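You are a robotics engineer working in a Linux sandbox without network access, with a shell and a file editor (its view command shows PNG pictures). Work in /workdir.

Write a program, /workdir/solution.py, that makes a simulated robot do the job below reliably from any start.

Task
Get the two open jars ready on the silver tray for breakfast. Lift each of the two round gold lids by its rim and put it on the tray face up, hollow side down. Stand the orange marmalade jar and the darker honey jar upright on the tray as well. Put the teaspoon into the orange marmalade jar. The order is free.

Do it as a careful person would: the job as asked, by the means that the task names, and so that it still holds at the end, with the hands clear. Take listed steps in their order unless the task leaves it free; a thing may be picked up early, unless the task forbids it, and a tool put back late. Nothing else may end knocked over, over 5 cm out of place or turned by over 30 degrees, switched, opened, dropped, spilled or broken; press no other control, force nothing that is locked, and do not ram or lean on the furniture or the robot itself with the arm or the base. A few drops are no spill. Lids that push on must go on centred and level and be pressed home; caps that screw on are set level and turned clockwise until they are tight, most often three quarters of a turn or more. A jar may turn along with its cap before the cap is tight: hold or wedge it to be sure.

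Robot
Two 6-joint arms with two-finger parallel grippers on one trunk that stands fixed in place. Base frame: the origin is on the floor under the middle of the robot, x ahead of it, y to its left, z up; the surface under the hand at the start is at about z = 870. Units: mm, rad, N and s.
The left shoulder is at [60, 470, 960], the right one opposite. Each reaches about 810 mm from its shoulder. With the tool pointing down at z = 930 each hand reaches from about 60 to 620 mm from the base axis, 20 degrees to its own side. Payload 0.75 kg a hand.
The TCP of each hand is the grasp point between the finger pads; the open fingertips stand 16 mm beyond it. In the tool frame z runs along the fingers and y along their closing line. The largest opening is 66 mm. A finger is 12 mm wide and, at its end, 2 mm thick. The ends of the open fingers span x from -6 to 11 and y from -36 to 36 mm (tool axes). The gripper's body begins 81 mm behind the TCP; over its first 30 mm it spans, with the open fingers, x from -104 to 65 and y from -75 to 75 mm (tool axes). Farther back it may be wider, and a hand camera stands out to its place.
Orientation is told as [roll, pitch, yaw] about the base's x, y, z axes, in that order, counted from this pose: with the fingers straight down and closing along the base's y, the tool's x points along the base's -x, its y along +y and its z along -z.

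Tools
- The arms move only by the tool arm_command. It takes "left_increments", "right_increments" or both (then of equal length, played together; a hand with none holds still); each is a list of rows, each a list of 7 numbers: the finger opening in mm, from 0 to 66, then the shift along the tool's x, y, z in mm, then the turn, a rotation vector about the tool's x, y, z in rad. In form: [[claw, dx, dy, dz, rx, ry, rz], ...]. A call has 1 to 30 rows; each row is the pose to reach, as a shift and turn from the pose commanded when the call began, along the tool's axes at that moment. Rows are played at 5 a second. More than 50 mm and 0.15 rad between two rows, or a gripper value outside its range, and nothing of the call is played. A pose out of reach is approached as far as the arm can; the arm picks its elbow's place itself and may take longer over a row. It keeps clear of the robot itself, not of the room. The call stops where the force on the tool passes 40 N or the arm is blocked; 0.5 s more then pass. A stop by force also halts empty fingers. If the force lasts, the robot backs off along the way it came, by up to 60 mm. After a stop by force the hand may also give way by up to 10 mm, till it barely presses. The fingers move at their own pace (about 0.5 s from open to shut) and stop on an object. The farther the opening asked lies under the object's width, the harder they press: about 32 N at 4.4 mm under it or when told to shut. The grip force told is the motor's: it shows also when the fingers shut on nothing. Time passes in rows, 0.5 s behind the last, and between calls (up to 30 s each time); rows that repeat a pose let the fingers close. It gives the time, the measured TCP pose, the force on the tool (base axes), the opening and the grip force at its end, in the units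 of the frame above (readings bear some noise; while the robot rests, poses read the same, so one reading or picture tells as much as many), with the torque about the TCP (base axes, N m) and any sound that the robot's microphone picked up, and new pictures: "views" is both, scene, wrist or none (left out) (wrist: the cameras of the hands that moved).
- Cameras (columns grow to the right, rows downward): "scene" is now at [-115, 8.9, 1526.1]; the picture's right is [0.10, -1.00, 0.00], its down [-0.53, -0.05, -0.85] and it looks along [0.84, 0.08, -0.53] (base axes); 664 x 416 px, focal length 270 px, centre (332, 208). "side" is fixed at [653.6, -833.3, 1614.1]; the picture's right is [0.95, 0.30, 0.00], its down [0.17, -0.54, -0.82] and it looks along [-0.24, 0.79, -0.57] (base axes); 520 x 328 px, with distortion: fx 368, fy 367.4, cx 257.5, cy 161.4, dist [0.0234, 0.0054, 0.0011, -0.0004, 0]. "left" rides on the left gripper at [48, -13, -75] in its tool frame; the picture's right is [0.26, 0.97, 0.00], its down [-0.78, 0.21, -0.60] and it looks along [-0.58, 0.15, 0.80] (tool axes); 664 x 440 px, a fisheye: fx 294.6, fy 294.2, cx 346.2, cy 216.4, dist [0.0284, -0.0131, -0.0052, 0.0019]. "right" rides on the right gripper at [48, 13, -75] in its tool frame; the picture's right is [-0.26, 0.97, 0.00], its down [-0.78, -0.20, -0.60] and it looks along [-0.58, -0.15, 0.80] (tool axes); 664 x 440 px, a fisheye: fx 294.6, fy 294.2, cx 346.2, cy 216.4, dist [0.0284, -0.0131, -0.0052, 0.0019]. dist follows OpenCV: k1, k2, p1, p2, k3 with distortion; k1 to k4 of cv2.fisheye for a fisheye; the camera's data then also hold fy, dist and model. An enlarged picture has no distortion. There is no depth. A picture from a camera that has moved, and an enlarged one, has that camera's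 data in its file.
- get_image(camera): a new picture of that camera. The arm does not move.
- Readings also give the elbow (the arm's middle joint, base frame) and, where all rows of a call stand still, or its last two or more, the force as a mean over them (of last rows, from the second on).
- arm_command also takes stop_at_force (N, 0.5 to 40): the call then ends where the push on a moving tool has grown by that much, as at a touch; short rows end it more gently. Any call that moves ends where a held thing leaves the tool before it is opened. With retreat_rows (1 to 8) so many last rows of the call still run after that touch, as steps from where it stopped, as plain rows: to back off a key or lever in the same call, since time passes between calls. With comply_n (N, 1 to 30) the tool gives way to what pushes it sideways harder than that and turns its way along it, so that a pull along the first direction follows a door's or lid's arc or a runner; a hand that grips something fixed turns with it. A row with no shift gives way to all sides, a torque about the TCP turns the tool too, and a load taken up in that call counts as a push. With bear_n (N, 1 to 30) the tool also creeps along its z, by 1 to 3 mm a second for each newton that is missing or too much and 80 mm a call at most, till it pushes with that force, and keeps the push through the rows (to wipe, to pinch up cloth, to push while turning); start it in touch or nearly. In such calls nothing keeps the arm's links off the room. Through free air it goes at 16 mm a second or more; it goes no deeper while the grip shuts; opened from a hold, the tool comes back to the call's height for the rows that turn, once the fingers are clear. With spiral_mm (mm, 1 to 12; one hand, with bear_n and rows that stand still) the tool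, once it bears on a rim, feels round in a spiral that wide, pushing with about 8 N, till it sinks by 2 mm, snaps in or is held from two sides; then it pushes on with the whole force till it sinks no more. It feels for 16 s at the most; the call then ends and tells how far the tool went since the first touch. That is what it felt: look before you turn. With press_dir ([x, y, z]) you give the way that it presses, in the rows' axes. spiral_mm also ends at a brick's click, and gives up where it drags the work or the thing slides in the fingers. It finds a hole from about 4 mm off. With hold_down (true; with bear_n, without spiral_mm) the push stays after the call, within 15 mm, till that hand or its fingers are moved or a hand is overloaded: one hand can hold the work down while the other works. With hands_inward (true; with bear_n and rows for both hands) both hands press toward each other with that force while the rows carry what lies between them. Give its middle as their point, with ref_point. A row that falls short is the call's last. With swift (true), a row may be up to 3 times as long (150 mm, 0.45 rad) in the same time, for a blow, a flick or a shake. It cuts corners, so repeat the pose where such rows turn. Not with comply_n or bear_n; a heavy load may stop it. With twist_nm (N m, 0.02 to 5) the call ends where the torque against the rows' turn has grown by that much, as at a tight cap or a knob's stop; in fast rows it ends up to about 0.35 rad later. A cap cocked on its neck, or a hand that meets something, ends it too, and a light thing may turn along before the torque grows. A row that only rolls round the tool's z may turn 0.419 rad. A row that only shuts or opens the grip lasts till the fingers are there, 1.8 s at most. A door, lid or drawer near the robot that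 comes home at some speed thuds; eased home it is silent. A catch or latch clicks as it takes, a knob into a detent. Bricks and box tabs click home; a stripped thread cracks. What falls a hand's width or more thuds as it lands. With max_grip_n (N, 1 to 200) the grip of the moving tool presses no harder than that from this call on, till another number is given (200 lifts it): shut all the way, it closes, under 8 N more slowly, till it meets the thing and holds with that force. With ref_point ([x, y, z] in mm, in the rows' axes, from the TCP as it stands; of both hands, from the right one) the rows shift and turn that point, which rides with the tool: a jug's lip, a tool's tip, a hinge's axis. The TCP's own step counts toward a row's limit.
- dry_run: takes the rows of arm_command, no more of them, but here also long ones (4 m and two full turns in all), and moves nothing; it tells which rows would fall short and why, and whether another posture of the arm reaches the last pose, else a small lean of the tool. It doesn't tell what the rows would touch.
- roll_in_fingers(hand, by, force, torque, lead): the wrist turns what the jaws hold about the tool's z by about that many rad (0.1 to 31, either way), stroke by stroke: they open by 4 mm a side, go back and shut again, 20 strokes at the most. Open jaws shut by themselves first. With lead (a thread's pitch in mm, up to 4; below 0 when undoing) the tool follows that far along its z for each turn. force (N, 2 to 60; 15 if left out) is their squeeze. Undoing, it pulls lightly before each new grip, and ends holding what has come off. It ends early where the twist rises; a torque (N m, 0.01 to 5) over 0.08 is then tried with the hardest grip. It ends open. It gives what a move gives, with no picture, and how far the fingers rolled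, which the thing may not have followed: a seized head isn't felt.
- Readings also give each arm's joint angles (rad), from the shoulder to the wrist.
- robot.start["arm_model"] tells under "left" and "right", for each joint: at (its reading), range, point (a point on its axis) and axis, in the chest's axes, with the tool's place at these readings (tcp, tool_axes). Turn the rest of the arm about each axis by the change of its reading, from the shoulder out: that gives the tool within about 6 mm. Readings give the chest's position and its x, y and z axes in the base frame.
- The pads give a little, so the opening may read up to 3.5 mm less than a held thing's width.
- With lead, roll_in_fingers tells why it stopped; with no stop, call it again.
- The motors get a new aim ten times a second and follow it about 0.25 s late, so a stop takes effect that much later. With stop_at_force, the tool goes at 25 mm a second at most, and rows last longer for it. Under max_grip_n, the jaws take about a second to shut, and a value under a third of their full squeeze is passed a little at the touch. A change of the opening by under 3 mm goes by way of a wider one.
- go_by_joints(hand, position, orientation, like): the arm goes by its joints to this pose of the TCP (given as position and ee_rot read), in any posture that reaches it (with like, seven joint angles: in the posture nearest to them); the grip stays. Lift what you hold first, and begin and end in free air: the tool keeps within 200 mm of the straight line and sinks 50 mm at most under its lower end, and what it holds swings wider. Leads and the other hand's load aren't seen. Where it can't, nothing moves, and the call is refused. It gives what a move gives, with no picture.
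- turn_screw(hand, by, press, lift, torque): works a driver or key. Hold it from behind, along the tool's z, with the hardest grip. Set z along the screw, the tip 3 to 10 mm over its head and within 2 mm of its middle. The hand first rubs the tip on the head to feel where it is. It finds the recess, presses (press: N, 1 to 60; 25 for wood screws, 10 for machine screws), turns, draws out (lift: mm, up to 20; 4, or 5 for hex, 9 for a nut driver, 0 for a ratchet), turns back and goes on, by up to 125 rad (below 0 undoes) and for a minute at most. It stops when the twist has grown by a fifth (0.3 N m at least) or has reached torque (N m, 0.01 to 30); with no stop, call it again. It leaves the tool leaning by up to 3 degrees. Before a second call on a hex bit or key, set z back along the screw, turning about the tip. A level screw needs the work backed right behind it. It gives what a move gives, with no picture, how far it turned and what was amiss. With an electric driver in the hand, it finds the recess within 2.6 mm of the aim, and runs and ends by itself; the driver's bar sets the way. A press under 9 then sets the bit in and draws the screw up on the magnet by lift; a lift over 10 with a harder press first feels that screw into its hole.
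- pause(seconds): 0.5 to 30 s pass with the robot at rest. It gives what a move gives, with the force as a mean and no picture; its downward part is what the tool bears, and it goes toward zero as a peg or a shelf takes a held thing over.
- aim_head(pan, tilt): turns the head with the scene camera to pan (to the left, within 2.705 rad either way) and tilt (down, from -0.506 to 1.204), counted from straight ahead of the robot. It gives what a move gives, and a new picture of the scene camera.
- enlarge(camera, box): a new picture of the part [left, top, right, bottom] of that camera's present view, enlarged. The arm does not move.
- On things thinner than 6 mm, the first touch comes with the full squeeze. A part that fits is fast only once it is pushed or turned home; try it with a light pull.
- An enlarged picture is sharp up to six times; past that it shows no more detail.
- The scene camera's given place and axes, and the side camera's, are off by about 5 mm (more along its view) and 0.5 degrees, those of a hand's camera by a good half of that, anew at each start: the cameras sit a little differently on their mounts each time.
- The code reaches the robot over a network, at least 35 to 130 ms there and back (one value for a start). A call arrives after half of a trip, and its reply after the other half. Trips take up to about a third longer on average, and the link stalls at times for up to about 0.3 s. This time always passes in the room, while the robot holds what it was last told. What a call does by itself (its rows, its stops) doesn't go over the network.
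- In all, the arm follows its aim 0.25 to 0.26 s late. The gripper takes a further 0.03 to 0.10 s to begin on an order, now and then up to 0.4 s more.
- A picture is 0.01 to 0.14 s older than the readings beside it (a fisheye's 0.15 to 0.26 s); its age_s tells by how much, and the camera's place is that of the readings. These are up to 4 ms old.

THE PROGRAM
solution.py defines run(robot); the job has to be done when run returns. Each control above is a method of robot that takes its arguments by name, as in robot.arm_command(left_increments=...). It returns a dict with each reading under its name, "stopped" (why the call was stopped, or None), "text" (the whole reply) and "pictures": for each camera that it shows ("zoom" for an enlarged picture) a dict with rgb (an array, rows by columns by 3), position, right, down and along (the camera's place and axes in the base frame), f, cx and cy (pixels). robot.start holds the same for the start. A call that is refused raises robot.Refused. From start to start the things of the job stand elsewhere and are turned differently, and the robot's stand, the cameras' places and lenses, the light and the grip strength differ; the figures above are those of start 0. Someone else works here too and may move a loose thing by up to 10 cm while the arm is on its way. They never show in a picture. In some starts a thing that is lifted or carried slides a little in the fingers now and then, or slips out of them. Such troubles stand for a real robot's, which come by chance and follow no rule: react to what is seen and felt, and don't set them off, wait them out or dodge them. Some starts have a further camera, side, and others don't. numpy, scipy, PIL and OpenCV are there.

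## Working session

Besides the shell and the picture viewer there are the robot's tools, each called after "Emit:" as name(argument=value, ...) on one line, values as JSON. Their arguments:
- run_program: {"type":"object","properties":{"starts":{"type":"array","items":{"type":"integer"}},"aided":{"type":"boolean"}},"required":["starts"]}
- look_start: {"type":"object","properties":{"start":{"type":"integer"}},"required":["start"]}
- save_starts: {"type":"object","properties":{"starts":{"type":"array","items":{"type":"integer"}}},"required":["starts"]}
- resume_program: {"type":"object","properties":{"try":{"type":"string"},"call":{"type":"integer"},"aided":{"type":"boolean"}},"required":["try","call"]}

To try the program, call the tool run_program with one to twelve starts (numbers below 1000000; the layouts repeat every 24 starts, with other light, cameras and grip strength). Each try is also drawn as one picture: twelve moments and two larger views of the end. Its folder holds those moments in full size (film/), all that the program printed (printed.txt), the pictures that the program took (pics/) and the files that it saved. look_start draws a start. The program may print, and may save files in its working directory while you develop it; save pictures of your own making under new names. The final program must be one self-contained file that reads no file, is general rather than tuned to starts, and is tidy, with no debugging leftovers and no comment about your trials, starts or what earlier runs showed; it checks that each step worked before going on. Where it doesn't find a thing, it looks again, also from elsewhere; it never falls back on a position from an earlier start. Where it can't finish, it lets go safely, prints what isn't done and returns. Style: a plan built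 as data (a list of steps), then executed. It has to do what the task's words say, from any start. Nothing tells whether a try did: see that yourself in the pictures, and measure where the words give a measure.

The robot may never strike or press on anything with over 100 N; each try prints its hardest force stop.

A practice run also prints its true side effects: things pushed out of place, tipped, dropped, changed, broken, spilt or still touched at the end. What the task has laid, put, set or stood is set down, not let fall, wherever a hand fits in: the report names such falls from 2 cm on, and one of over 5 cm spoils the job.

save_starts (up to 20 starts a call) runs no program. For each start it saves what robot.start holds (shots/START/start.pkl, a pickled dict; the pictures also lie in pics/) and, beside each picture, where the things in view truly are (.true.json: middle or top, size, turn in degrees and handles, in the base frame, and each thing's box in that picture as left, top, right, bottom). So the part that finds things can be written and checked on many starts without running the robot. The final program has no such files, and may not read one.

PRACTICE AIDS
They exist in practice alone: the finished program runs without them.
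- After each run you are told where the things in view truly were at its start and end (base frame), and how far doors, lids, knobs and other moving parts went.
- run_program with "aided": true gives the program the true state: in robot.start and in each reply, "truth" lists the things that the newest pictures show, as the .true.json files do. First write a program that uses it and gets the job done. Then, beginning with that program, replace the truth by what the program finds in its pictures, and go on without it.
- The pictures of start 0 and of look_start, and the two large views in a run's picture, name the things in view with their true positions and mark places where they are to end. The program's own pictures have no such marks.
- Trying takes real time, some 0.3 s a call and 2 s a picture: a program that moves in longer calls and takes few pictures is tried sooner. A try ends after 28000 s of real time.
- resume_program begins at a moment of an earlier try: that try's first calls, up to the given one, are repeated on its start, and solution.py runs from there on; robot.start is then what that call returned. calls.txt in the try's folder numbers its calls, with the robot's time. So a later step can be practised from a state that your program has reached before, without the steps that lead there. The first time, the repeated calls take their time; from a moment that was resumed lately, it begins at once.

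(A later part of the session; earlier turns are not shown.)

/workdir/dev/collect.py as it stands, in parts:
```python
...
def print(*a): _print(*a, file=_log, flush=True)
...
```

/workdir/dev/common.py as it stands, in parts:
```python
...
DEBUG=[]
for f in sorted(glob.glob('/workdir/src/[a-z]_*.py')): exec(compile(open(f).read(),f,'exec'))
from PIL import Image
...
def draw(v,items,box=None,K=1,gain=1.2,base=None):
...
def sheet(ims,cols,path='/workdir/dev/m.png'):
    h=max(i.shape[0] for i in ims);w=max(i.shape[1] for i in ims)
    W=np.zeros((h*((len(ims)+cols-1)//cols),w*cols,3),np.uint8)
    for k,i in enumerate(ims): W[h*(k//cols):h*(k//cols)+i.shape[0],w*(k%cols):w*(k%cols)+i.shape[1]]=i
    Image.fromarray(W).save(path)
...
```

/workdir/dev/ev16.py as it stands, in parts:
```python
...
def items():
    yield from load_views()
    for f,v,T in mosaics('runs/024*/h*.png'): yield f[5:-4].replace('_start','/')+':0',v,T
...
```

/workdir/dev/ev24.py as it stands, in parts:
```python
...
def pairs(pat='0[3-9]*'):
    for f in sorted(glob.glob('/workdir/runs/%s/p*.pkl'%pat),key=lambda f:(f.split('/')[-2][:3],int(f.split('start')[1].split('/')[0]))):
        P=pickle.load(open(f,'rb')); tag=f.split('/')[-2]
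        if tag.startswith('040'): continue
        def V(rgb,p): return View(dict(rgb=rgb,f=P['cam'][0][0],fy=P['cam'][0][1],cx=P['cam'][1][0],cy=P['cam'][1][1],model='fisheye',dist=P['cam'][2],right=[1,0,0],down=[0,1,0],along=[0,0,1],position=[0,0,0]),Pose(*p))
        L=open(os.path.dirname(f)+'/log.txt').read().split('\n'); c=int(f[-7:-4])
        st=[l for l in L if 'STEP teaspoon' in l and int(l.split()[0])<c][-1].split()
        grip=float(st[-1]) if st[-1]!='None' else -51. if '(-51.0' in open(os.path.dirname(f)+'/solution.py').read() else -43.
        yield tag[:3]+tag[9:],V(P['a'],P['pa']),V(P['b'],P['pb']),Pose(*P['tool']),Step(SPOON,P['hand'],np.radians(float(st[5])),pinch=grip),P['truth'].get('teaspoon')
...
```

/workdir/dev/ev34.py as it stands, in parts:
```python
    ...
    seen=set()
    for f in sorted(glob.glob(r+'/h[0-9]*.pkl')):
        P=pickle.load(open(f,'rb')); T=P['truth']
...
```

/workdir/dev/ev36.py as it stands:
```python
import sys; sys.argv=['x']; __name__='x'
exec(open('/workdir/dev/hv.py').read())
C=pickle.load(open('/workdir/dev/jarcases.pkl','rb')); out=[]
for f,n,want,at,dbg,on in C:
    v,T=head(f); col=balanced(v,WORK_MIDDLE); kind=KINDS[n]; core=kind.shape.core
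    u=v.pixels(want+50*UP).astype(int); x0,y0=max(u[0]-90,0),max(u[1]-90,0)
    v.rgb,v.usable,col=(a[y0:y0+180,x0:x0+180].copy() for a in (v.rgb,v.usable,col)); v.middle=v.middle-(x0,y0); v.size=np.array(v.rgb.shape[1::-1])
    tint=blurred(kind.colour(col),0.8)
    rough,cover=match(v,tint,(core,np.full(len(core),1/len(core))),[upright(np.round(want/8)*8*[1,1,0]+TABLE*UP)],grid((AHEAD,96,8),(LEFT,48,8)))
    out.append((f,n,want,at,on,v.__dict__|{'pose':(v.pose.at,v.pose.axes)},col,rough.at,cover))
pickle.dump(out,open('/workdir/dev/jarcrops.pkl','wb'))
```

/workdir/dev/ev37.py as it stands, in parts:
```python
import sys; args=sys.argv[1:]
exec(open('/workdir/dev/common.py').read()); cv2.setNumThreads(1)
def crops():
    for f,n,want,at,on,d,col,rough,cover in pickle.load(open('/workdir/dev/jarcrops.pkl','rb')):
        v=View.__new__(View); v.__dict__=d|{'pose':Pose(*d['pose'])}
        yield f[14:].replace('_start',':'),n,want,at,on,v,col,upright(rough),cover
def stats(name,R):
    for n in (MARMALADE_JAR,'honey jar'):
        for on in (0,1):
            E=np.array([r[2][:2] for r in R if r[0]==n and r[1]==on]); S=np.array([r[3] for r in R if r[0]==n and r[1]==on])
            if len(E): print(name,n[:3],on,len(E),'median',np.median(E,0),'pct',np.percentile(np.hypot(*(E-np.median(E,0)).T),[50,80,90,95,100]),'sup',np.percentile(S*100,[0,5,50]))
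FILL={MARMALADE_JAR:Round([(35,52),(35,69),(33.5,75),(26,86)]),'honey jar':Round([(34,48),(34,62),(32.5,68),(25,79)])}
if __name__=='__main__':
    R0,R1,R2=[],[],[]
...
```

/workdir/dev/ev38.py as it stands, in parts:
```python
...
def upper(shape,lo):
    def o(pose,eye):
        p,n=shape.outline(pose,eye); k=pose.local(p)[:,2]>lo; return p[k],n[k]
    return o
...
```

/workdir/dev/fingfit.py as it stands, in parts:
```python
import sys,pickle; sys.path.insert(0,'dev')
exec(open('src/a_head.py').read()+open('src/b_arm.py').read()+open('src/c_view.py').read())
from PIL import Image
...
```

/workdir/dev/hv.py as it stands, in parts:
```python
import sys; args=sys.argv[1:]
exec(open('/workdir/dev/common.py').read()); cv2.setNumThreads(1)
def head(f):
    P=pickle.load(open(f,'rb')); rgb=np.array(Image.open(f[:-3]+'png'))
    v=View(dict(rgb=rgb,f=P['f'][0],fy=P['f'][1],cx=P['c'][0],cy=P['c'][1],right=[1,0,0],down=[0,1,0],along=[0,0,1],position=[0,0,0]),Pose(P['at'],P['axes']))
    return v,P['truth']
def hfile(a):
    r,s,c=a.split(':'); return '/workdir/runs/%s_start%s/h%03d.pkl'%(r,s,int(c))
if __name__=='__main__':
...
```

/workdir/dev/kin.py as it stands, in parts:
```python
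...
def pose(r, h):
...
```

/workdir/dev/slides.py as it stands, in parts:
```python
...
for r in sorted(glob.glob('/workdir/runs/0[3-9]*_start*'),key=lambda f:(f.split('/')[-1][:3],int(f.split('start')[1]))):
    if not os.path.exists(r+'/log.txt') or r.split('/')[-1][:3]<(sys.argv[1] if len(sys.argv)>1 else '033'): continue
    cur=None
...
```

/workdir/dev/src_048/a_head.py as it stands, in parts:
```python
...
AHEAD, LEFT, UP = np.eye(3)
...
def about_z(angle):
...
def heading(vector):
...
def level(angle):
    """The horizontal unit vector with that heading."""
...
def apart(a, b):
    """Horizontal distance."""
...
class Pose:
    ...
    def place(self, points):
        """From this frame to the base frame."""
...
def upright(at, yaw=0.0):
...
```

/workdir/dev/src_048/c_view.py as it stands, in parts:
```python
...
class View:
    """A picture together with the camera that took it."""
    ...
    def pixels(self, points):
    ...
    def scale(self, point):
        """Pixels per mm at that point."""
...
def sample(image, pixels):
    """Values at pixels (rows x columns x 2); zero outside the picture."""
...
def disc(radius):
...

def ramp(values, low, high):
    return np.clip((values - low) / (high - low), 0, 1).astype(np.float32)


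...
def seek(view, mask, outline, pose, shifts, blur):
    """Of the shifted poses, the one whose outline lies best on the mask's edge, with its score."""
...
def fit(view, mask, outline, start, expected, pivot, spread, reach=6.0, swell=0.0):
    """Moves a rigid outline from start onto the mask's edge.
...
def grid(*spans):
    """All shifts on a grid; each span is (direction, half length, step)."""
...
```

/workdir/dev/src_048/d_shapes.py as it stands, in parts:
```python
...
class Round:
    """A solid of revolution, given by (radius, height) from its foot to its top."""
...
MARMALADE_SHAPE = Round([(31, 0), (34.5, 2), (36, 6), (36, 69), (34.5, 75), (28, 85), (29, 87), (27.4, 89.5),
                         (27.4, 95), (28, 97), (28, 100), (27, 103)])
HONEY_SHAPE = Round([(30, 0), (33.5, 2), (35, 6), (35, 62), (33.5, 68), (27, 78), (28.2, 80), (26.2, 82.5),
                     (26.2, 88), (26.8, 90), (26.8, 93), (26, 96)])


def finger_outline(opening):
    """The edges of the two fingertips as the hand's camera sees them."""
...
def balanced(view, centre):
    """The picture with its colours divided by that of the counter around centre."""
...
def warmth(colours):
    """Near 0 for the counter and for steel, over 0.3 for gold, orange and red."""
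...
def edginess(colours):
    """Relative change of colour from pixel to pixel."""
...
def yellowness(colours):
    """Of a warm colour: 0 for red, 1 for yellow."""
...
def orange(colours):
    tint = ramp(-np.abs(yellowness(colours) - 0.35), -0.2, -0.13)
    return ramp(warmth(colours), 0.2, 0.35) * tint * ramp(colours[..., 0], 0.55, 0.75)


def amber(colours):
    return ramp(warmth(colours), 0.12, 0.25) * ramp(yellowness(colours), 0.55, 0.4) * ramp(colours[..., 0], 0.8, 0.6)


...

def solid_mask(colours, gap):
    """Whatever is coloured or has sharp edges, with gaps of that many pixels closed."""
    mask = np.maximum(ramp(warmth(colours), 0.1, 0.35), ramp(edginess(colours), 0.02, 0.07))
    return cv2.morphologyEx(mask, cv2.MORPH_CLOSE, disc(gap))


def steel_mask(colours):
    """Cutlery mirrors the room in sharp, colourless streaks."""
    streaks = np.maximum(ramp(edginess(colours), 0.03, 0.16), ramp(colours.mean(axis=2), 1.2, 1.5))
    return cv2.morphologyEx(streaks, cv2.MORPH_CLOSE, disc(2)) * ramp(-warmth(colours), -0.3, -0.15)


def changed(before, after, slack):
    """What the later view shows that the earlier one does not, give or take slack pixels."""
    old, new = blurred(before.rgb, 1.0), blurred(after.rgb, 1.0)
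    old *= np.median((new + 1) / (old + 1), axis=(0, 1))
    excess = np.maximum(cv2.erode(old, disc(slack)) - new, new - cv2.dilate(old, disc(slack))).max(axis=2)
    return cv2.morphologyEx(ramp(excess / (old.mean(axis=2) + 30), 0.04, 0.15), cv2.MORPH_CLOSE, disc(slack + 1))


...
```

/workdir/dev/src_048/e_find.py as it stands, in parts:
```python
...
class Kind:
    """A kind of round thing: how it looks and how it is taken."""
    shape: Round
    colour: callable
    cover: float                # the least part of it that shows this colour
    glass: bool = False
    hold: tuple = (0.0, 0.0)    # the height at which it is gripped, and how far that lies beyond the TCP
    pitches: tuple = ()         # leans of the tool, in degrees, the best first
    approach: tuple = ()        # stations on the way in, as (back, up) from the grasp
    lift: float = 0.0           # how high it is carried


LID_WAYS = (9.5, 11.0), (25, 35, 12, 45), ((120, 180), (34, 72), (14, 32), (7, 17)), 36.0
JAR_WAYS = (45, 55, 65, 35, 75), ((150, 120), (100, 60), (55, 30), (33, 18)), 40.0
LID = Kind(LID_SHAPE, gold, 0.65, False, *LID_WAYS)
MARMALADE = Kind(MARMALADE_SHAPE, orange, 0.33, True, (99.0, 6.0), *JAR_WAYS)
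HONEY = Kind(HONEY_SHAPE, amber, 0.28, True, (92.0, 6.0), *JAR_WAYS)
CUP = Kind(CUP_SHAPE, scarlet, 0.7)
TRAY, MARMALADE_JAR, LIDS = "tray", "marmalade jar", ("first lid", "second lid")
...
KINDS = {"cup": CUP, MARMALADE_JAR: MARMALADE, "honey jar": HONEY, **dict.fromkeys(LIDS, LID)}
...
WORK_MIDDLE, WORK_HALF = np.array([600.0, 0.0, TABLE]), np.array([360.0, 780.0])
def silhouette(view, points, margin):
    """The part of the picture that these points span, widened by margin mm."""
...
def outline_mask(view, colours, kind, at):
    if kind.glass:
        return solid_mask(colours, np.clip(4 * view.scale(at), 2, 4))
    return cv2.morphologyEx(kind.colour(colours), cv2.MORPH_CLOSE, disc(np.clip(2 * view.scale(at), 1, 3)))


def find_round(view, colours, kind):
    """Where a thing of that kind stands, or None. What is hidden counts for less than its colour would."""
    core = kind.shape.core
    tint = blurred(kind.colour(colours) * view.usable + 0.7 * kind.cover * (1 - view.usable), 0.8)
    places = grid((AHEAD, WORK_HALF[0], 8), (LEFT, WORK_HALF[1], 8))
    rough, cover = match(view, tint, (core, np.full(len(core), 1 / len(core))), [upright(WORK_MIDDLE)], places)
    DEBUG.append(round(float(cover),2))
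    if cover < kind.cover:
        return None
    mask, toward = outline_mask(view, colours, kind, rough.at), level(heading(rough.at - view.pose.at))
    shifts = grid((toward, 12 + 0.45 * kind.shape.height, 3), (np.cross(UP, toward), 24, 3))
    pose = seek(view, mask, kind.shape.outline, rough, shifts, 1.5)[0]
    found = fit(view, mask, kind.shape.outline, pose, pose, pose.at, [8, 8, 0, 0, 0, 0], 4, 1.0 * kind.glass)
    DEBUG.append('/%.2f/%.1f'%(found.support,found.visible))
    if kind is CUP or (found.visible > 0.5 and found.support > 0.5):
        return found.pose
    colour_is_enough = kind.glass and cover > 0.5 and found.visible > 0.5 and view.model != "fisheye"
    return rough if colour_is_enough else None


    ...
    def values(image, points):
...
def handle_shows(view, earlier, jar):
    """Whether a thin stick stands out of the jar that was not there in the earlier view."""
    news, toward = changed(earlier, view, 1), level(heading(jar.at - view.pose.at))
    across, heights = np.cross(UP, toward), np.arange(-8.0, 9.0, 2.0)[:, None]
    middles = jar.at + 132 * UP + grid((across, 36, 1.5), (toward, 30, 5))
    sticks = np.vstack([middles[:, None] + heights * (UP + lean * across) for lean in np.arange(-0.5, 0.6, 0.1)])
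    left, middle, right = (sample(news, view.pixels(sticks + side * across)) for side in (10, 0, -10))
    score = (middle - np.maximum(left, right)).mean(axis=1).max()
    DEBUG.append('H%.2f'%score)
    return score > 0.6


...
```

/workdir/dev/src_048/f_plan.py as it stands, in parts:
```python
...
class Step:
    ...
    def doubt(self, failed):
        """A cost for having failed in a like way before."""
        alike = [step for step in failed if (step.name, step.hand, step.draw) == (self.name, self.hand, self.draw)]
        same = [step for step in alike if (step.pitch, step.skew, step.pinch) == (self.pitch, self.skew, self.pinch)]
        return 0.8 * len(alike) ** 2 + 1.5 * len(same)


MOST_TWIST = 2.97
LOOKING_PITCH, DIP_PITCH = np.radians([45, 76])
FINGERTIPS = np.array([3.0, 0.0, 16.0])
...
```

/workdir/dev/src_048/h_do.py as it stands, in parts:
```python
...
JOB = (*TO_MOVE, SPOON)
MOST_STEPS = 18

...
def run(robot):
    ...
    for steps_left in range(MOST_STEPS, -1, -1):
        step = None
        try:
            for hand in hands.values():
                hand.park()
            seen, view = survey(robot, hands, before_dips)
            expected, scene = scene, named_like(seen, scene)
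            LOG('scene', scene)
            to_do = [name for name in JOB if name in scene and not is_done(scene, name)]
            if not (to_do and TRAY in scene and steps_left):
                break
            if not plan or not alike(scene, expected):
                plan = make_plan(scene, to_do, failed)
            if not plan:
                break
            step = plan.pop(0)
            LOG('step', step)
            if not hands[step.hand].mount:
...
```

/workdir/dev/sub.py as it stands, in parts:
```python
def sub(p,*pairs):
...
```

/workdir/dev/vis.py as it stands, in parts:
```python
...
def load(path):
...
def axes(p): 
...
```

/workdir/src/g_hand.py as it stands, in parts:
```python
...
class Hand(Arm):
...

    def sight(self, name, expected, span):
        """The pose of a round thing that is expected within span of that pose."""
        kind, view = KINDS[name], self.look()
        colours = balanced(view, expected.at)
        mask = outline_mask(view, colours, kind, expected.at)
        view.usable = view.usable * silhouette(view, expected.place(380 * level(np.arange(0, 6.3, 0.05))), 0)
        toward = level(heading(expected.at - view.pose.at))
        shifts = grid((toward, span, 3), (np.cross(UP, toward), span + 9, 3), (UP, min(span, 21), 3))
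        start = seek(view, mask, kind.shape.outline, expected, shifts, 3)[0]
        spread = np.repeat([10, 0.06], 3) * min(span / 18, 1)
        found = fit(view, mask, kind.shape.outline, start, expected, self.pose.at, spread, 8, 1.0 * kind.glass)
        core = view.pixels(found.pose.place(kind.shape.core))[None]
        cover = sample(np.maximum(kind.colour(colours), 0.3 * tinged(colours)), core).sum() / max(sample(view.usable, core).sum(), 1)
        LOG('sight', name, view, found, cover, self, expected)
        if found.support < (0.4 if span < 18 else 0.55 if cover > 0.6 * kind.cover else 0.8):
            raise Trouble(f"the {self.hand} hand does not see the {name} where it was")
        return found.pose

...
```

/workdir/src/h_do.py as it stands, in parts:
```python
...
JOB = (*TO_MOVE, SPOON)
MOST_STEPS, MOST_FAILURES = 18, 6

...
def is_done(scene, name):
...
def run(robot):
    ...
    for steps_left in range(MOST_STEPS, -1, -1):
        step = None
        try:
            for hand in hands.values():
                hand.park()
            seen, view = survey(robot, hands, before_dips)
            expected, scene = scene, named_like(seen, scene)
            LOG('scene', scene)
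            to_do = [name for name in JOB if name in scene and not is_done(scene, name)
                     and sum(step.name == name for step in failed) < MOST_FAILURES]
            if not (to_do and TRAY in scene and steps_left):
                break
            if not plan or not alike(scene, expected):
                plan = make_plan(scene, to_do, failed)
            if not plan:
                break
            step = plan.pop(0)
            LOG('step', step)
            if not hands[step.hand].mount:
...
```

```bash
cd /workdir && python - <<'E'
exec(open('dev/sub.py').read())
sub('src/d_shapes.py','ramp(colours[..., 0], 0.55, 0.75)','ramp(colours[..., 0], 0.42, 0.58)','ramp(yellowness(colours), 0.55, 0.4)','ramp(yellowness(colours), 0.3, 0.2)')
E
python dev/ev36.py; cat > dev/ev39.py <<'E'
import sys; sys.argv=['x']; __name__='x'
exec(open('/workdir/dev/ev37.py').read())
for zm,zh,lo,hi,close in ((79,70,.15,.35,2),(79,70,.1,.25,2),(79,70,.15,.35,0)):
  FILL={MARMALADE_JAR:Round([(31,3),(34.5,7),(34.5,70),(30,zm)]).outline,'honey jar':Round([(30,3),(33.5,7),(33.5,62),(30,zh)]).outline}
  R1,R2=[],[]; bad=[]
  for tag,n,want,at,on,v,col,rough,cover in crops():
    kind=KINDS[n]
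    toward=level(heading(rough.at-v.pose.at)); shifts=grid((toward,12+0.45*kind.shape.height,3),(np.cross(UP,toward),24,3))
    m=cv2.morphologyEx(ramp(warmth(col),lo,hi),cv2.MORPH_CLOSE,disc(close))
    p,s=seek(v,m,FILL[n],rough,shifts,1.5); R1.append((n,on,p.at-want,s))
    m=outline_mask(v,col,kind,p.at); q=seek(v,m,kind.shape.outline,p,grid((toward,9,3),(np.cross(UP,toward),6,3)),1.5)[0]
    F=fit(v,m,kind.shape.outline,q,q,q.at,[8,8,0,0,0,0],4,1.0)
    R2.append((n,on,(F.pose if F.support>.5 else p).at-want,F.support))
    if np.linalg.norm(R2[-1][2])>12: bad.append((tag,n[:3],R2[-1][2][:2].round().tolist(),round(F.support,2)))
  print(zm,zh,lo,hi,close); stats('top',R1); stats('both',R2); print(bad)
E
time python dev/ev39.py
```

```text
79 70 0.15 0.35 2
top mar 0 73 median [-1.5 -0.7] pct [2.1 3.  3.7 3.8 5. ] sup [42.5 46.2 55.3]
top mar 1 90 median [-0.6  0.1] pct [1.4 2.2 2.5 2.7 3.5] sup [36.  42.2 51. ]
top hon 0 62 median [-0.8  1.4] pct [ 1.8  3.2  4.7  6.2 39.6] sup [25.  32.3 39.7]
top hon 1 106 median [-0.9  0.9] pct [ 1.8  2.7  3.5  4.9 57. ] sup [27.5 31.8 38.2]
both mar 0 73 median [0.9 0.1] pct [0.6 1.1 1.2 1.3 1.5] sup [39.2 71.5 77.7]
both mar 1 90 median [1.1 0.1] pct [0.9 2.2 4.6 7.1 8. ] sup [42.4 55.9 70.2]
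both hon 0 62 median [-0.1  0. ] pct [ 0.4  0.7  1.   1.7 38.9] sup [24.1 87.3 98.5]
both hon 1 106 median [0.1 0.3] pct [ 0.6  1.2  1.5  2.8 56. ] sup [24.  62.9 86.6]
[('048:85/h238.pkl', 'hon', [56.0, 3.0], 0.3), ('048:87/h125.pkl', 'hon', [39.0, -1.0], 0.24), ('048:92/h097.pkl', 'hon', [51.0, 7.0], 0.26), ('048:92/h126.pkl', 'hon', [51.0, 7.0], 0.24), ('048:92/h175.pkl', 'hon', [53.0, 6.0], 0.24)]
79 70 0.1 0.25 2
top mar 0 73 median [-2.4 -0.7] pct [2.1 3.1 3.6 4.2 4.7] sup [49.5 52.5 61.3]
top mar 1 90 median [-0.6  0. ] pct [1.2 2.  2.2 2.5 2.6] sup [48.6 50.9 58.9]
top hon 0 62 median [-1.9  0.5] pct [1.6 2.5 3.2 3.4 4.2] sup [34.9 42.6 53. ]
top hon 1 106 median [-1.4  0.5] pct [1.7 2.5 2.9 3.6 4.2] sup [37.  41.2 49.5]
both mar 0 73 median [0.8 0.1] pct [0.6 1.1 1.2 1.3 1.4] sup [39.2 71.5 77.7]
both mar 1 90 median [1.1 0.1] pct [0.9 2.2 4.6 7.1 8. ] sup [42.4 55.9 70.2]
both hon 0 62 median [-0.1  0. ] pct [0.4 0.7 0.9 1.2 1.9] sup [73.3 87.3 98.5]
both hon 1 106 median [-0.   0.3] pct [0.6 1.1 1.4 1.8 2.8] sup [60.  71.8 87.3]
[]
79 70 0.15 0.35 0
top mar 0 73 median [-2.4 -1.1] pct [1.6 2.8 3.  3.4 4.1] sup [40.4 41.5 53.3]
top mar 1 90 median [-1.1  0.1] pct [1.5 2.2 2.6 3.1 3.3] sup [32.8 40.5 47.4]
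top hon 0 62 median [-0.6  1.1] pct [ 1.8  3.2  4.8  6.4 39.5] sup [23.5 30.1 36.3]
top hon 1 106 median [-0.8  0.8] pct [ 1.6  2.6  3.7  4.9 56.9] sup [24.1 29.5 35.4]
both mar 0 73 median [0.9 0.1] pct [0.6 1.1 1.2 1.3 1.8] sup [39.2 71.5 77.7]
both mar 1 90 median [1.1 0.1] pct [0.9 2.2 4.6 7.1 8. ] sup [42.4 55.9 70.2]
both hon 0 62 median [-0.1  0. ] pct [ 0.4  0.7  1.   1.7 38.9] sup [24.1 87.3 98.5]
both hon 1 106 median [0.1 0.3] pct [ 0.6  1.2  1.5  2.8 56. ] sup [24.  62.9 86.6]
[('048:85/h238.pkl', 'hon', [56.0, 3.0], 0.3), ('048:87/h125.pkl', 'hon', [39.0, -1.0], 0.24), ('048:92/h097.pkl', 'hon', [51.0, 7.0], 0.26), ('048:92/h126.pkl', 'hon', [51.0, 7.0], 0.24), ('048:92/h175.pkl', 'hon', [53.0, 6.0], 0.24)]
real	0m37.852s
user	0m32.590s
sys	0m5.440s
```

```bash
cd /workdir && cat > dev/ev42.py <<'E'
import sys; args=sys.argv[1:]
exec(open('/workdir/dev/common.py').read()); cv2.setNumThreads(1)
def sights(pat='0[45]*'):
    for f in sorted(glob.glob('/workdir/runs/%s/s[0-9]*.pkl'%pat)):
        S=pickle.load(open(f,'rb'))
        v=View(dict(rgb=cv2.imdecode(S['rgb'],1),f=S['cam'][0][0],fy=S['cam'][0][1],cx=S['cam'][1][0],cy=S['cam'][1][1],model='fisheye',dist=S['cam'][2],right=[1,0,0],down=[0,1,0],along=[0,0,1],position=[0,0,0]),Pose(*S['view']))
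        yield f[14:-4].replace('_start',':').replace('/s',':'),S['name'],v,Pose(*S['tool']),Pose(*S['expected']),Pose(*S['found']),S['support']
def do(v,name,tool,expected,span,mask):
    kind=KINDS[name]; v=copy.copy(v); v.usable=v.usable*silhouette(v,expected.place(380*level(np.arange(0,6.3,0.05))),0)
    toward=level(heading(expected.at-v.pose.at)); shifts=grid((toward,span,3),(np.cross(UP,toward),span+9,3),(UP,min(span,21),3))
    start=seek(v,mask,kind.shape.outline,expected,shifts,3)[0]
    return fit(v,mask,kind.shape.outline,start,expected,tool.at,np.repeat([10,0.06],3)*min(span/18,1),8,1.0)
def own(v,col,kind,at):
    return cv2.morphologyEx(np.maximum(kind.colour(col),ramp(edginess(col),0.02,0.07)),cv2.MORPH_CLOSE,disc(np.clip(4*v.scale(at),2,4)))
if __name__=='__main__':
  R=[]
  for tag,name,v,tool,expected,found,sup in sights():
    d=apart(tool.at,expected.at)
    if d>50 or tool.at[2]>1020: continue
    col=balanced(v,expected.at); kind=KINDS[name]
    a=do(v,name,tool,expected,6,outline_mask(v,col,kind,expected.at)); b=do(v,name,tool,expected,6,own(v,col,kind,expected.at))
    diff=(b.pose.place(97*UP)-a.pose.place(97*UP))@about_z(heading(tool.axes[:,2])); R.append([a.support,b.support,*diff])
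    if min(a.support,b.support)<.5 or np.linalg.norm(diff)>2.5: print(tag,name[:3],'%.2f %.2f'%(a.support,b.support),diff)
  np.set_printoptions(precision=2); print(len(R)); print(np.percentile(R,[2,10,50,90,98],axis=0))
E
time python dev/ev42.py
```

```text
048:89:131 mar 0.28 0.60 [-2.1 -6.3 -1.3]
050:98:178 hon 0.31 0.53 [4.5 1.  1.1]
050:98:195 hon 0.31 0.55 [ 4.1 -2.3  2.7]
050:98:212 hon 0.31 0.53 [ 4.4 -0.2  1.1]
050:98:229 hon 0.11 0.55 [ 2.9  2.7 13.4]
050:98:302 hon 0.17 0.59 [ 3.2  1.5 13.7]
050:98:343 hon 0.02 0.42 [4.4 2.8 1.7]
143
[[ 0.26  0.54 -0.08 -0.21 -0.08]
 [ 0.6   0.6  -0.01 -0.   -0.  ]
 [ 0.8   0.8   0.   -0.    0.  ]
 [ 0.91  0.91  0.01  0.    0.  ]
 [ 0.94  0.94  4.11  1.05  1.86]]
real	0m31.903s
user	0m29.595s
sys	0m2.206s
```

```bash
cd /workdir && grep -l -E 'search\(|find_round\(' dev/*.py | xargs ls -t | head -12; ls shots | wc -l; ls runs/050_start100/pics | sed -n '1,400p' | grep -E '^(19|20|21)' | tr '\n' ' '; cat dev/exp_views.py; ls runs | grep -E '^03[4-7]'
```

```text
dev/ev34.py
dev/hv.py
dev/solution_048.py
dev/slides.py
dev/slips.py
dev/ev28.py
dev/ev26.py
dev/ev23.py
dev/final.py
dev/ev21.py
dev/ev20.py
dev/dips.py
40
190_left.json 190_left.png 193_left.json 193_left.png 195_left.json 195_left.png 210_left.json 210_left.png 212_left.json 212_left.png 218_left.json 218_left.png def run(robot):
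    _note_truth(robot.start['truth'])
    robot=_Spy(robot)
    hands = {side: Hand(robot, side) for side in HANDS}
    for hand in hands.values(): hand.park()
    out=[]
    for k,view in enumerate(views_of_counter(robot,hands)):
        out.append(dict(rgb=view.rgb.astype(np.uint8),focal=view.focal,middle=view.middle,model=view.model,dist=view.dist,at=view.pose.at,axes=view.pose.axes))
    pickle.dump(dict(views=out,truth=dict(_STATE['all'])),open('views.pkl','wb'))
034_start22
035_start22
036_start23
037_start23
```

```bash
cd /workdir && ls runs/*/views.pkl | tr '\n' ' '; grep -l 'views.pkl' dev/*.py; cat $(grep -l 'views.pkl' dev/ev*.py | xargs ls -t | head -1)
```

```text
runs/026_start24/views.pkl runs/026_start25/views.pkl runs/026_start26/views.pkl runs/026_start27/views.pkl runs/026_start28/views.pkl runs/026_start29/views.pkl runs/026_start30/views.pkl runs/026_start31/views.pkl runs/026_start32/views.pkl runs/026_start33/views.pkl runs/026_start34/views.pkl runs/026_start35/views.pkl runs/027_start36/views.pkl runs/027_start41/views.pkl runs/027_start42/views.pkl runs/027_start43/views.pkl runs/027_start44/views.pkl runs/027_start45/views.pkl runs/027_start46/views.pkl runs/027_start47/views.pkl dev/ev15.py
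dev/exp_views.py
__name__='x'; exec(open('/workdir/dev/ev11.py').read())
def load_views(pat='runs/02[67]_*/views.pkl'):
    for f in sorted(glob.glob(pat)):
        D=pickle.load(open(f,'rb'))
        for k,d in enumerate(D['views']):
            v=View(dict(rgb=d['rgb'],f=d['focal'][0],fy=d['focal'][1],cx=d['middle'][0],cy=d['middle'][1],model=d['model'],dist=d['dist'],right=[1,0,0],down=[0,1,0],along=[0,0,1],position=[0,0,0]),Pose(d['at'],d['axes']))
            yield f.split('start')[1].split('/')[0]+':%d'%k,v,list(D['truth'].values())
TN={TRAY:'baking tray',MARMALADE_JAR:'orange marmalade jar','honey jar':'honey jar','first lid':'lid','second lid':'lid',SPOON:'teaspoon'}
def errs(sc,T):
    out={}
    for n,tn in TN.items():
        if n in sc:
            out[n]=min([apart(np.array(t['centre']),sc[n].at) for t in T if t['name']==tn]+[999])
    return out
if len(sys.argv)>1 and sys.argv[1]=='all':
    rows={}
    for tag,v,T in load_views():
        DEBUG.clear(); sc=search(v,False); e=errs(sc,T)
        k=int(tag.split(':')[1])
        bad=[n for n in e if e[n]>(30 if k<3 else 70)]
        rows.setdefault(tag.split(':')[0],[]).append(''.join((n[0].upper() if n!=SPOON else 'P') if n in sc and n not in bad else '!' if n in bad else '.' for n in TN))
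        if bad: print(tag,[(n,round(e[n]),sc[n].at[:2].round()) for n in bad],*DEBUG)
    for s,r in rows.items(): print(s,*r)
```

```bash
cd /workdir && cat > dev/ev43.py <<'E'
import sys; args=sys.argv[1:]
exec(open('/workdir/dev/common.py').read().replace('/workdir/src/','/workdir/%s/'%args[0])); cv2.setNumThreads(1)
TN={MARMALADE_JAR:'orange marmalade jar','honey jar':'honey jar','first lid':'lid','second lid':'lid'}
rows={}; sup={}
for f in sorted(glob.glob('/workdir/runs/02[67]_*/views.pkl')):
    D=pickle.load(open(f,'rb')); T=list(D['truth'].values())
    for k,d in enumerate(D['views']):
        v=View(dict(rgb=d['rgb'],f=d['focal'][0],fy=d['focal'][1],cx=d['middle'][0],cy=d['middle'][1],model=d['model'],dist=d['dist'],right=[1,0,0],down=[0,1,0],along=[0,0,1],position=[0,0,0]),Pose(d['at'],d['axes']))
        col=balanced(v,WORK_MIDDLE); s=''; tag=f.split('start')[1].split('/')[0]
        for n,kind in KINDS.items():
            DEBUG.clear(); p=find_round(v,col,kind)
            if p: v.usable=v.usable*(1-silhouette(v,kind.shape.outline(p,v.pose.at)[0],8))
            if n=='cup': continue
            e=p and min([apart(np.array(t['centre']),p.at) for t in T if t['name']==TN[n]]+[999])
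            bad=p and e>(30 if k<3 else 70); s+='!' if bad else n[0].upper() if p else '.'
            if bad: print(tag,k,n,round(e),p.at[:2].round(),*DEBUG)
            if kind.glass and len(DEBUG)>1: sup.setdefault((n[:3],k>2),[]).append(float(DEBUG[1].split('/')[1]))
        rows.setdefault(tag,[]).append(s)
A=np.array([[list(s) for s in r] for r in rows.values()])
print('found per view',(~np.isin(A,['.','!'])).sum(0).T.tolist())
for k in sup: print(k,np.sort(sup[k])[:14]*100,np.median(sup[k]))
E
python - <<'E'
exec(open('dev/sub.py').read())
sub('src/d_shapes.py','''                     (26.2, 88), (26.8, 90), (26.8, 93), (26, 96)])
''','''                     (26.2, 88), (26.8, 90), (26.8, 93), (26, 96)])
MARMALADE_FILLING = Round([(31, 3), (34.5, 7), (34.5, 70), (30, 79)])
HONEY_FILLING = Round([(30, 3), (33.5, 7), (33.5, 62), (30, 70)])
''','''def solid_mask(colours, gap):
    """Whatever is coloured or has sharp edges, with gaps of that many pixels closed."""
    mask = np.maximum(ramp(warmth(colours), 0.1, 0.35), ramp(edginess(colours), 0.02, 0.07))
    return cv2.morphologyEx(mask, cv2.MORPH_CLOSE, disc(gap))


''','','''    return cv2.morphologyEx(streaks, cv2.MORPH_CLOSE, disc(2)) * ''','''    return closed(streaks, 2) * ''',
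'''cv2.morphologyEx(ramp(excess / (old.mean(axis=2) + 30), 0.04, 0.15), cv2.MORPH_CLOSE, disc(slack + 1))''','''closed(ramp(excess / (old.mean(axis=2) + 30), 0.04, 0.15), slack + 1)''')
sub('src/c_view.py','''def ramp(values''','''def closed(mask, radius):
    return cv2.morphologyEx(mask, cv2.MORPH_CLOSE, disc(radius))


def ramp(values''')
sub('src/e_find.py','''    glass: bool = False
''','''    filling: Round = None       # what a glass jar holds
''','''    lift: float = 0.0           # how high it is carried
''','''    lift: float = 0.0           # how high it is carried

    @property
    def glass(self):
        return self.filling is not None
''','gold, 0.65, False,','gold, 0.65, None,','0.33, True,','0.35, MARMALADE_FILLING,','0.28, True,','0.26, HONEY_FILLING,',
'''    if kind.glass:
        return solid_mask(colours, np.clip(4 * view.scale(at), 2, 4))
    return cv2.morphologyEx(kind.colour(colours), cv2.MORPH_CLOSE, disc(np.clip(2 * view.scale(at), 1, 3)))
''','''    """What has the colour of that kind; glass shows by its sharp edges."""
    if kind.glass:
        return closed(np.maximum(kind.colour(colours), ramp(edginess(colours), 0.02, 0.07)), np.clip(4 * view.scale(at), 2, 4))
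    return closed(kind.colour(colours), np.clip(2 * view.scale(at), 1, 3))
''','''    mask, toward = outline_mask(view, colours, kind, rough.at), level(heading(rough.at - view.pose.at))
''','''    mask = closed(ramp(warmth(colours), 0.1, 0.25), 2) if kind.glass else outline_mask(view, colours, kind, rough.at)
    outline, toward = (kind.filling or kind.shape).outline, level(heading(rough.at - view.pose.at))
''','''    pose = seek(view, mask, kind.shape.outline, rough, shifts, 1.5)[0]
    found = fit(view, mask, kind.shape.outline, pose, pose, pose.at, [8, 8, 0, 0, 0, 0], 4, 1.0 * kind.glass)
''','''    pose = seek(view, mask, outline, rough, shifts, 1.5)[0]
    found = fit(view, mask, outline, pose, pose, pose.at, [8, 8, 0, 0, 0, 0], 4)
''','''    if kind is CUP or (found.visible > 0.5 and found.support > 0.5):
        return found.pose
    colour_is_enough = kind.glass and cover > 0.5 and found.visible > 0.5 and view.model != "fisheye"
    return rough if colour_is_enough else None
''','''    return found.pose if kind is CUP or (found.visible > 0.5 and found.support > (0.35 if kind.glass else 0.5)) else None
''')
E
(python dev/ev43.py dev/src_048 > dev/o0.txt &  python dev/ev43.py src > dev/o1.txt; wait); cat dev/o0.txt; echo; cat dev/o1.txt
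```

```text
24 5 honey jar 91 [ 614. -205.] 0.47 /0.69/1.0
26 5 honey jar 123 [ 619. -364.] 0.52 /0.64/1.0
26 8 marmalade jar 121 [656. 130.] 0.45 /0.79/1.0
28 5 honey jar 102 [ 670. -557.] 0.61 /0.57/1.0
32 8 marmalade jar 85 [670. 402.] 0.36 /0.80/1.0
33 8 marmalade jar 88 [503. 249.] 0.39 /0.60/0.8
35 4 honey jar 279 [821. -90.] 0.29 /0.57/0.6
35 8 marmalade jar 96 [605. 214.] 0.49 /0.85/1.0
43 8 marmalade jar 89 [618. 423.] 0.41 /0.51/1.0
44 8 marmalade jar 76 [619. 334.] 0.55 /0.95/1.0
47 4 marmalade jar 77 [729.  96.] 0.97 /0.57/1.0
47 6 first lid 87 [422.  76.] 0.81 /0.78/0.5
47 8 marmalade jar 80 [653. 110.] 0.73 /0.79/1.0
found per view [[20, 20, 20, 8, 18, 4, 0, 1, 12], [20, 19, 20, 0, 0, 8, 9, 13, 10], [20, 20, 20, 13, 14, 19, 11, 6, 20], [20, 19, 20, 0, 0, 8, 1, 1, 4]]
('mar', False) [65. 69. 70. 70. 71. 72. 72. 72. 72. 72. 72. 73. 73. 73.] 0.77
('hon', False) [53. 83. 85. 85. 86. 86. 86. 87. 87. 89. 90. 91. 92. 92.] 0.96
('mar', True) [28. 34. 34. 35. 37. 41. 43. 46. 51. 56. 56. 57. 57. 60.] 0.66
('hon', True) [24. 26. 26. 38. 40. 43. 43. 46. 47. 47. 48. 49. 49. 50.] 0.71

24 5 honey jar 85 [ 614. -211.] 0.42 /0.40/1.0
26 4 honey jar 77 [ 642. -405.] 0.47 /0.54/1.0
26 5 honey jar 115 [ 622. -372.] 0.45 /0.45/1.0
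26 8 marmalade jar 95 [672. 151.] 0.48 /0.46/1.0
27 8 honey jar 114 [ 812. -649.] 0.43 /0.49/1.0
28 5 honey jar 121 [ 681. -573.] 0.6 /0.82/1.0
33 8 marmalade jar 78 [506. 261.] 0.44 /0.60/0.9
35 5 honey jar 70 [ 683. -409.] 0.4 /0.84/1.0
35 8 marmalade jar 83 [615. 229.] 0.51 /0.71/1.0
36 5 honey jar 209 [ 816. -792.] 0.27 /0.36/1.0
47 5 honey jar 173 [ 653. -659.] 0.44 /0.48/1.0
47 6 first lid 87 [422.  76.] 0.81 /0.78/0.5
found per view [[20, 20, 20, 11, 19, 7, 1, 2, 15], [20, 19, 20, 0, 2, 8, 9, 17, 11], [20, 20, 20, 13, 14, 19, 11, 6, 20], [20, 19, 20, 0, 0, 8, 1, 1, 4]]
('mar', False) [63. 66. 67. 67. 67. 68. 68. 69. 69. 70. 70. 71. 71. 71.] 0.77
('hon', False) [49. 50. 51. 52. 54. 54. 55. 56. 56. 60. 60. 60. 61. 61.] 0.695
('mar', True) [34. 37. 43. 46. 48. 49. 50. 53. 55. 55. 56. 57. 59. 59.] 0.72
('hon', True) [25. 36. 36. 36. 37. 39. 40. 41. 42. 42. 43. 43. 43. 43.] 0.55
```

```bash
cd /workdir && cat > dev/ev44.py <<'E'
import sys; args=sys.argv[1:]; sys.argv=['x']; __name__='x'; A=args
exec(open('/workdir/dev/hv.py').read()); args=A
def dips(pats=('04[5-8]*','05*')):
  for pat in pats:
    for r in sorted(glob.glob('/workdir/runs/'+pat)):
        if not os.path.exists(r+'/log.txt'): continue
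        calls=[int(l.split()[0]) for l in open(r+'/log.txt') if 'STEP teaspoon' in l]
        hs=[(int(f[-7:-4]),f) for f in sorted(glob.glob(r+'/h[0-9]*.pkl')) if abs(heading(pickle.load(open(f,'rb'))['axes'][:,2]))<0.1]
        for c in calls:
            b=[f for k,f in hs if k<=c]; a=[f for k,f in hs if k>c]
            if a and b:
                (vb,_),(va,T)=head(b[-1]),head(a[0])
                if 'teaspoon' in T: yield r.split('/')[-1].replace('_start',':')+':'+a[0][-7:-4],vb,va,T
if True:
    out=[]
    for tag,vb,va,T in dips():
        w=copy.copy(va); col=balanced(va,WORK_MIDDLE); jar=find_round(w,col,MARMALADE)
        if not jar: print(tag,'no jar'); continue
        DEBUG.clear(); handle_shows(va,vb,jar); inside=T['teaspoon']['centre'][2]>925
        u=va.pixels(jar.place(100*UP)).astype(int); x0,y0=max(u[0]-90,0),max(u[1]-90,0); vs=[]
        for v in (vb,va):
            vs.append(v.__dict__|dict(rgb=v.rgb[y0:y0+180,x0:x0+180].copy(),usable=v.usable[y0:y0+180,x0:x0+180].copy(),middle=v.middle-(x0,y0),pose=(v.pose.at,v.pose.axes)))
        out.append((tag,vs,jar.at,inside)); print(tag,int(inside),DEBUG[0],end=' | ')
    pickle.dump(out,open('/workdir/dev/dipcrops.pkl','wb'))
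E
time python dev/ev44.py
```

```text
045:72:160 0 H0.00 | 045:72:195 1 H1.00 | 045:73:135 0 H0.00 | 045:73:144 0 H0.06 | 045:73:184 1 H0.99 | 045:74:201 1 H0.99 | 045:75:201 1 H1.00 | 045:76:163 0 H0.00 | 045:77:161 0 H0.00 | 045:78:192 1 H1.00 | 045:79:169 1 H1.00 | 045:80:212 1 H1.00 | 045:81:165 1 H1.00 | 045:82:184 0 H0.05 | 045:83:171 1 H1.00 | 046:76:036 0 H0.00 | 047:73:185 1 H0.96 | 047:76:165 0 H0.06 | 047:77:194 1 H1.00 | 047:82:161 1 H1.00 | 048:76:150 0 H0.00 | 048:76:201 1 H0.97 | 048:84:183 1 H1.00 | 048:85:188 0 H0.00 | 048:85:238 1 H1.00 | 048:86:182 1 H1.00 | 048:87:205 1 H1.00 | 048:88:223 1 H1.00 | 048:90:221 1 H1.00 | 048:91:158 0 H0.00 | 048:91:210 1 H1.00 | 048:92:175 1 H1.00 | 048:93:181 1 H1.00 | 050:100:192 1 H0.45 | 050:101:170 1 H1.00 | 050:102:197 1 H1.00 | 050:103:174 1 H1.00 | 050:104:207 1 H1.00 | 050:105:151 0 H0.05 | 050:105:191 1 H1.00 | 050:94:177 1 H1.00 | 050:95:168 1 H0.91 | 050:96:182 1 H1.00 | 050:97:175 1 H1.00 | 050:99:187 0 H0.00 | 050:99:224 1 H1.00 | 
real	0m14.228s
user	0m17.559s
sys	0m1.260s
```

```bash
cd /workdir && cat > dev/ev45.py <<'E'
exec(open('/workdir/dev/common.py').read()); cv2.setNumThreads(1)
np.set_printoptions(precision=2)
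def mk(d):
    v=View.__new__(View); v.__dict__=d|{'pose':Pose(*d['pose'])}; return v
def score(a,b,jar,mid,half):
    news,toward=changed(a,b,1),level(heading(jar-b.pose.at)); across,heights=np.cross(UP,toward),np.arange(-half,half+1,2.0)[:,None]
    middles=jar+mid*UP+grid((across,36,1.5),(toward,30,5))
    sticks=np.vstack([middles[:,None]+heights*(UP+lean*across) for lean in np.arange(-0.5,0.6,0.1)])
    l,m,r=(sample(news,b.pixels(sticks+s*across)) for s in (10,0,-10))
    return (m-np.maximum(l,r)).mean(1).max()
C=[(t,mk(vs[0]),mk(vs[1]),j,i) for t,vs,j,i in pickle.load(open('/workdir/dev/dipcrops.pkl','rb'))]
for mid,half in ((132,8),(125,15),(120,20),(110,30)):
    P=[score(a,b,j,mid,half) for t,a,b,j,i in C if i]; N=[score(a,b,j,mid,half) for t,a,b,j,i in C if not i]
    M=[]
    for t,a,b,j,i in C:
      if i:
        # the jar alone, nudged
        for dx,dy in ((3,0),(-6,2),(0,5)):
            m=copy.copy(a); reg=silhouette(a,MARMALADE_SHAPE.outline(upright(j),a.pose.at)[0],2); W=np.float32([[1,0,dx],[0,1,dy]])
            r2=cv2.warpAffine(reg,W,reg.shape[::-1])[...,None]; m.rgb=r2*cv2.warpAffine(a.rgb,W,reg.shape[::-1])+(1-r2)*np.where(reg[...,None]>0,np.median(a.rgb,axis=(0,1)),a.rgb); m.rgb=m.rgb.astype(np.float32)
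            M.append(score(a,m,j+np.array([-dy*2.5,-dx*1.6,0]),mid,half))
    print(mid,half,'pos',np.sort(P)[:5],'neg',np.sort(N)[-3:],'nudged',np.percentile(M,[50,90,100]))
ims=[]
for t,a,b,j,i in C:
    if t in('050:100:192','050:95:168'): ims+=[draw(a,[],(50,40,80,100),4,1.4),draw(b,[],(50,40,80,100),4,1.4),draw(b,[],(50,40,80,100),4,base=changed(a,b,1))]
sheet(ims,6)
E
python dev/ev45.py
```

```text
132 8 pos [0.44 0.91 0.96 0.97 0.99] neg [0.05 0.06 0.06] nudged [0.58 0.84 0.96]
125 15 pos [0.34 0.75 0.85 0.88 0.89] neg [0.06 0.11 0.25] nudged [0.44 0.77 0.94]
120 20 pos [0.43 0.66 0.76 0.81 0.81] neg [0.04 0.09 0.29] nudged [0.37 0.65 0.82]
110 30 pos [0.35 0.44 0.56 0.6  0.61] neg [0.08 0.29 0.3 ] nudged [0.35 0.61 0.76]
```

View /workdir/dev/m.png

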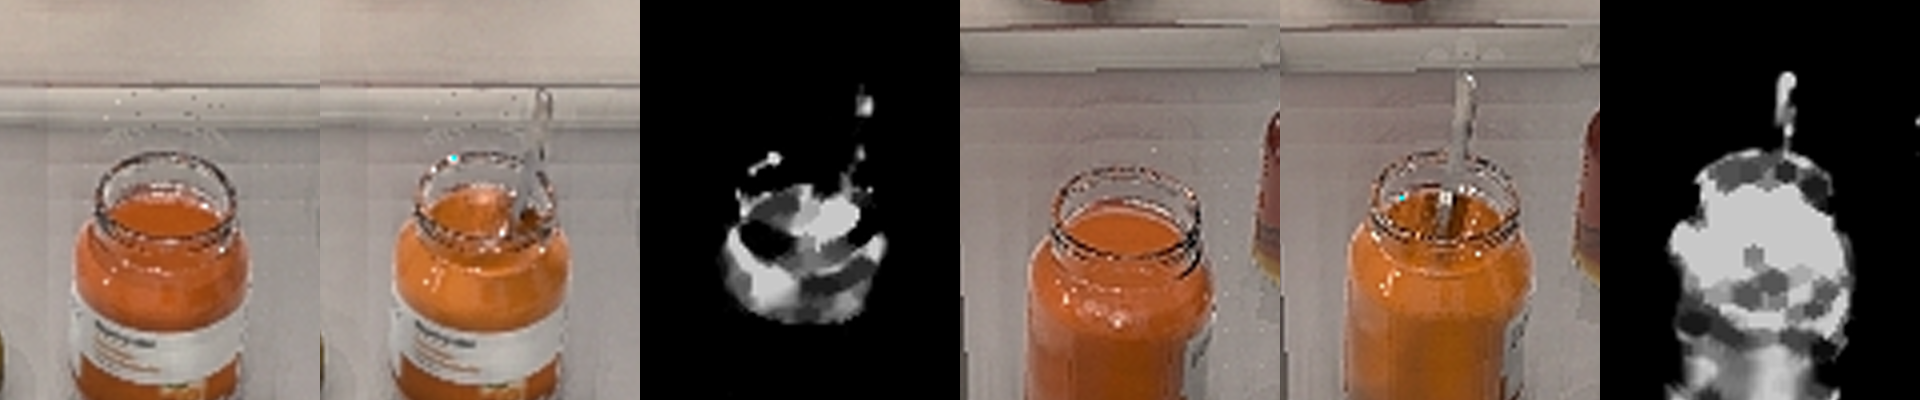

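```bash
cd /workdir && python - <<'E'
exec(open('dev/sub.py').read())
sub('src/e_find.py','return score > 0.6','return score > 0.35')
sub('src/h_do.py','MOST_STEPS, MOST_FAILURES = 18, 6','MOST_STEPS = 18',
'''            to_do = [name for name in JOB if name in scene and not is_done(scene, name)
                     and sum(step.name == name for step in failed) < MOST_FAILURES]
''','''            to_do = [name for name in JOB if name in scene and not is_done(scene, name)]
''')
sub('src/f_plan.py','''        """A cost for having failed in a like way before."""
        alike = [step for step in failed if (step.name, step.hand, step.draw) == (self.name, self.hand, self.draw)]
        same = [step for step in alike if (step.pitch, step.skew, step.pinch) == (self.pitch, self.skew, self.pinch)]
        return 0.8 * len(alike) ** 2 + 1.5 * len(same)


MOST_TWIST = 2.97
''','''        """A cost for having failed in a like way before; endless if the thing has failed too often."""
        tried = [step for step in failed if step.name == self.name]
        similar = [step for step in tried if (step.hand, step.draw) == (self.hand, self.draw)]
        same = [step for step in similar if (step.pitch, step.skew, step.pinch) == (self.pitch, self.skew, self.pinch)]
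        return 0.8 * len(similar) ** 2 + 1.5 * len(same) if len(tried) < MOST_FAILURES else np.inf


MOST_FAILURES, MOST_TWIST = 6, 2.97
''')
E
grep -A24 -m1 'STEP teaspoon' runs/050_start95/log.txt | cut -c1-200; python dev/sh2.py 3 0.7 050:95:154,156 ; ls runs/050_start95/v15* runs/050_start95/v16*
```

```text
129   254 STEP teaspoon left 0 0.0 0.0 -51
132   270  sight marmalade jar sup 0.66 vis 1.00 cov 0.86 at [543.  -56.4 881.3] moved [10.2  5.6 11.3] tilt [-0.3 -5. ] mount 1.00 true [527.0, -65.0] foot [874.0, 977.0] tilt 0 yaw 55.0
134   272  sight marmalade jar sup 0.69 vis 1.00 cov 0.88 at [543.7 -56.3 882.9] moved [0.6 0.1 1.7] tilt [-0.4 -5.2] mount 1.00 true [527.0, -65.0] foot [874.0, 977.0] tilt 0 yaw 55.0
139   282  spoon 0.59 [334. 107. 872.] moved [ -5. -10.   2.] yaw -155.2 true [338.0, 113.0] foot [870.0, 884.0] tilt 0 yaw -152.0
141   284  spoon 0.68 [334. 107. 872.] moved [0. 0. 0.] yaw -155.2 true [338.0, 113.0] foot [870.0, 884.0] tilt 0 yaw -152.0
148   294   touch [ -0.6  -4.3  -7.6 -10.1 -14.4 -14.5 -14.6]
150   297 MOVED teaspoon [338.0, 113.0, 877.0] -> [339.0, 111.0, 877.0] yaw -152.0 -> -151.0 tilt 5
150   297   spoon gripped err [ 0.9 -0.4 -0.4] deg [-0.  -1.  -0.3] w 7.9 F [13.9  0.5  2.4] q [-0.82, 0.46, 1.5, 0.0, 1.16, 1.89]
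151   299   look spoon lifted true [338.0, 112.0] foot [900.0, 917.0] tilt 5 yaw -151.0
154   307   pair 1.00 tilt 73 [ 3. -0. 16.] true [557.0, -72.0] foot [1008.0, 1149.0] tilt 74 yaw 172.0
155   309   dip err [-0.   2.6 -0.8] deg [ 0.2 -0.   0.1] w 7.9 F [27.2  0.7  2.7] q [-0.81, 0.72, 0.82, 0.0, 0.28, 2.97]
155   309   look dip true [560.0, -70.0] foot [980.0, 1120.0] tilt 74 yaw 172.0
156   309   below 0.84 area 586
157   311   dip err [ 0.6 -0.7 -0.8] deg [ 0.1  0.1 -0. ] w 7.9 F [29.3  1.   2. ] q [-0.82, 0.69, 0.99, -0.0, 0.14, 2.97]
157   311   look dip true [549.0, -69.0] foot [947.0, 1087.0] tilt 74 yaw 171.0
158   314 MOVED orange marmalade jar [527.0, -65.0, 925.0] -> [533.0, -65.0, 926.0] yaw 55.0 -> 57.0 tilt 2
158   314   dip err [ 0.6 -2.1  3.6] deg [ 0.2 -0.3 -0.2] w 7.9 F [ 1.7 -0.8  5.4] q [-0.82, 0.72, 1.15, 0.0, -0.06, 2.97]
158   314   look dip true [545.0, -66.0] foot [883.0, 1023.0] tilt 74 yaw 172.0
159   316 MOVED orange marmalade jar [533.0, -65.0, 926.0] -> [537.0, -65.0, 925.0] yaw 57.0 -> 56.0 tilt 0
162   321   look spoon left true [543.0, -66.0] foot [873.0, 1014.0] tilt 74 yaw 167.0
168   335 scene tea [542. -62.] hon [ 626. -161.][5. 3.] sec [458. -74.][3. 4.] fir [ 505. -155.][3. 3.] tra [ 588. -122.][1. 3.] mar [542. -62.][5. 3.] cup [851. -59.] 0.98 /0.65/1.0 0.85 /0.76/1.0 0
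runs/050_start95/v154.jpg
runs/050_start95/v156.jpg
runs/050_start95/v162.jpg
```

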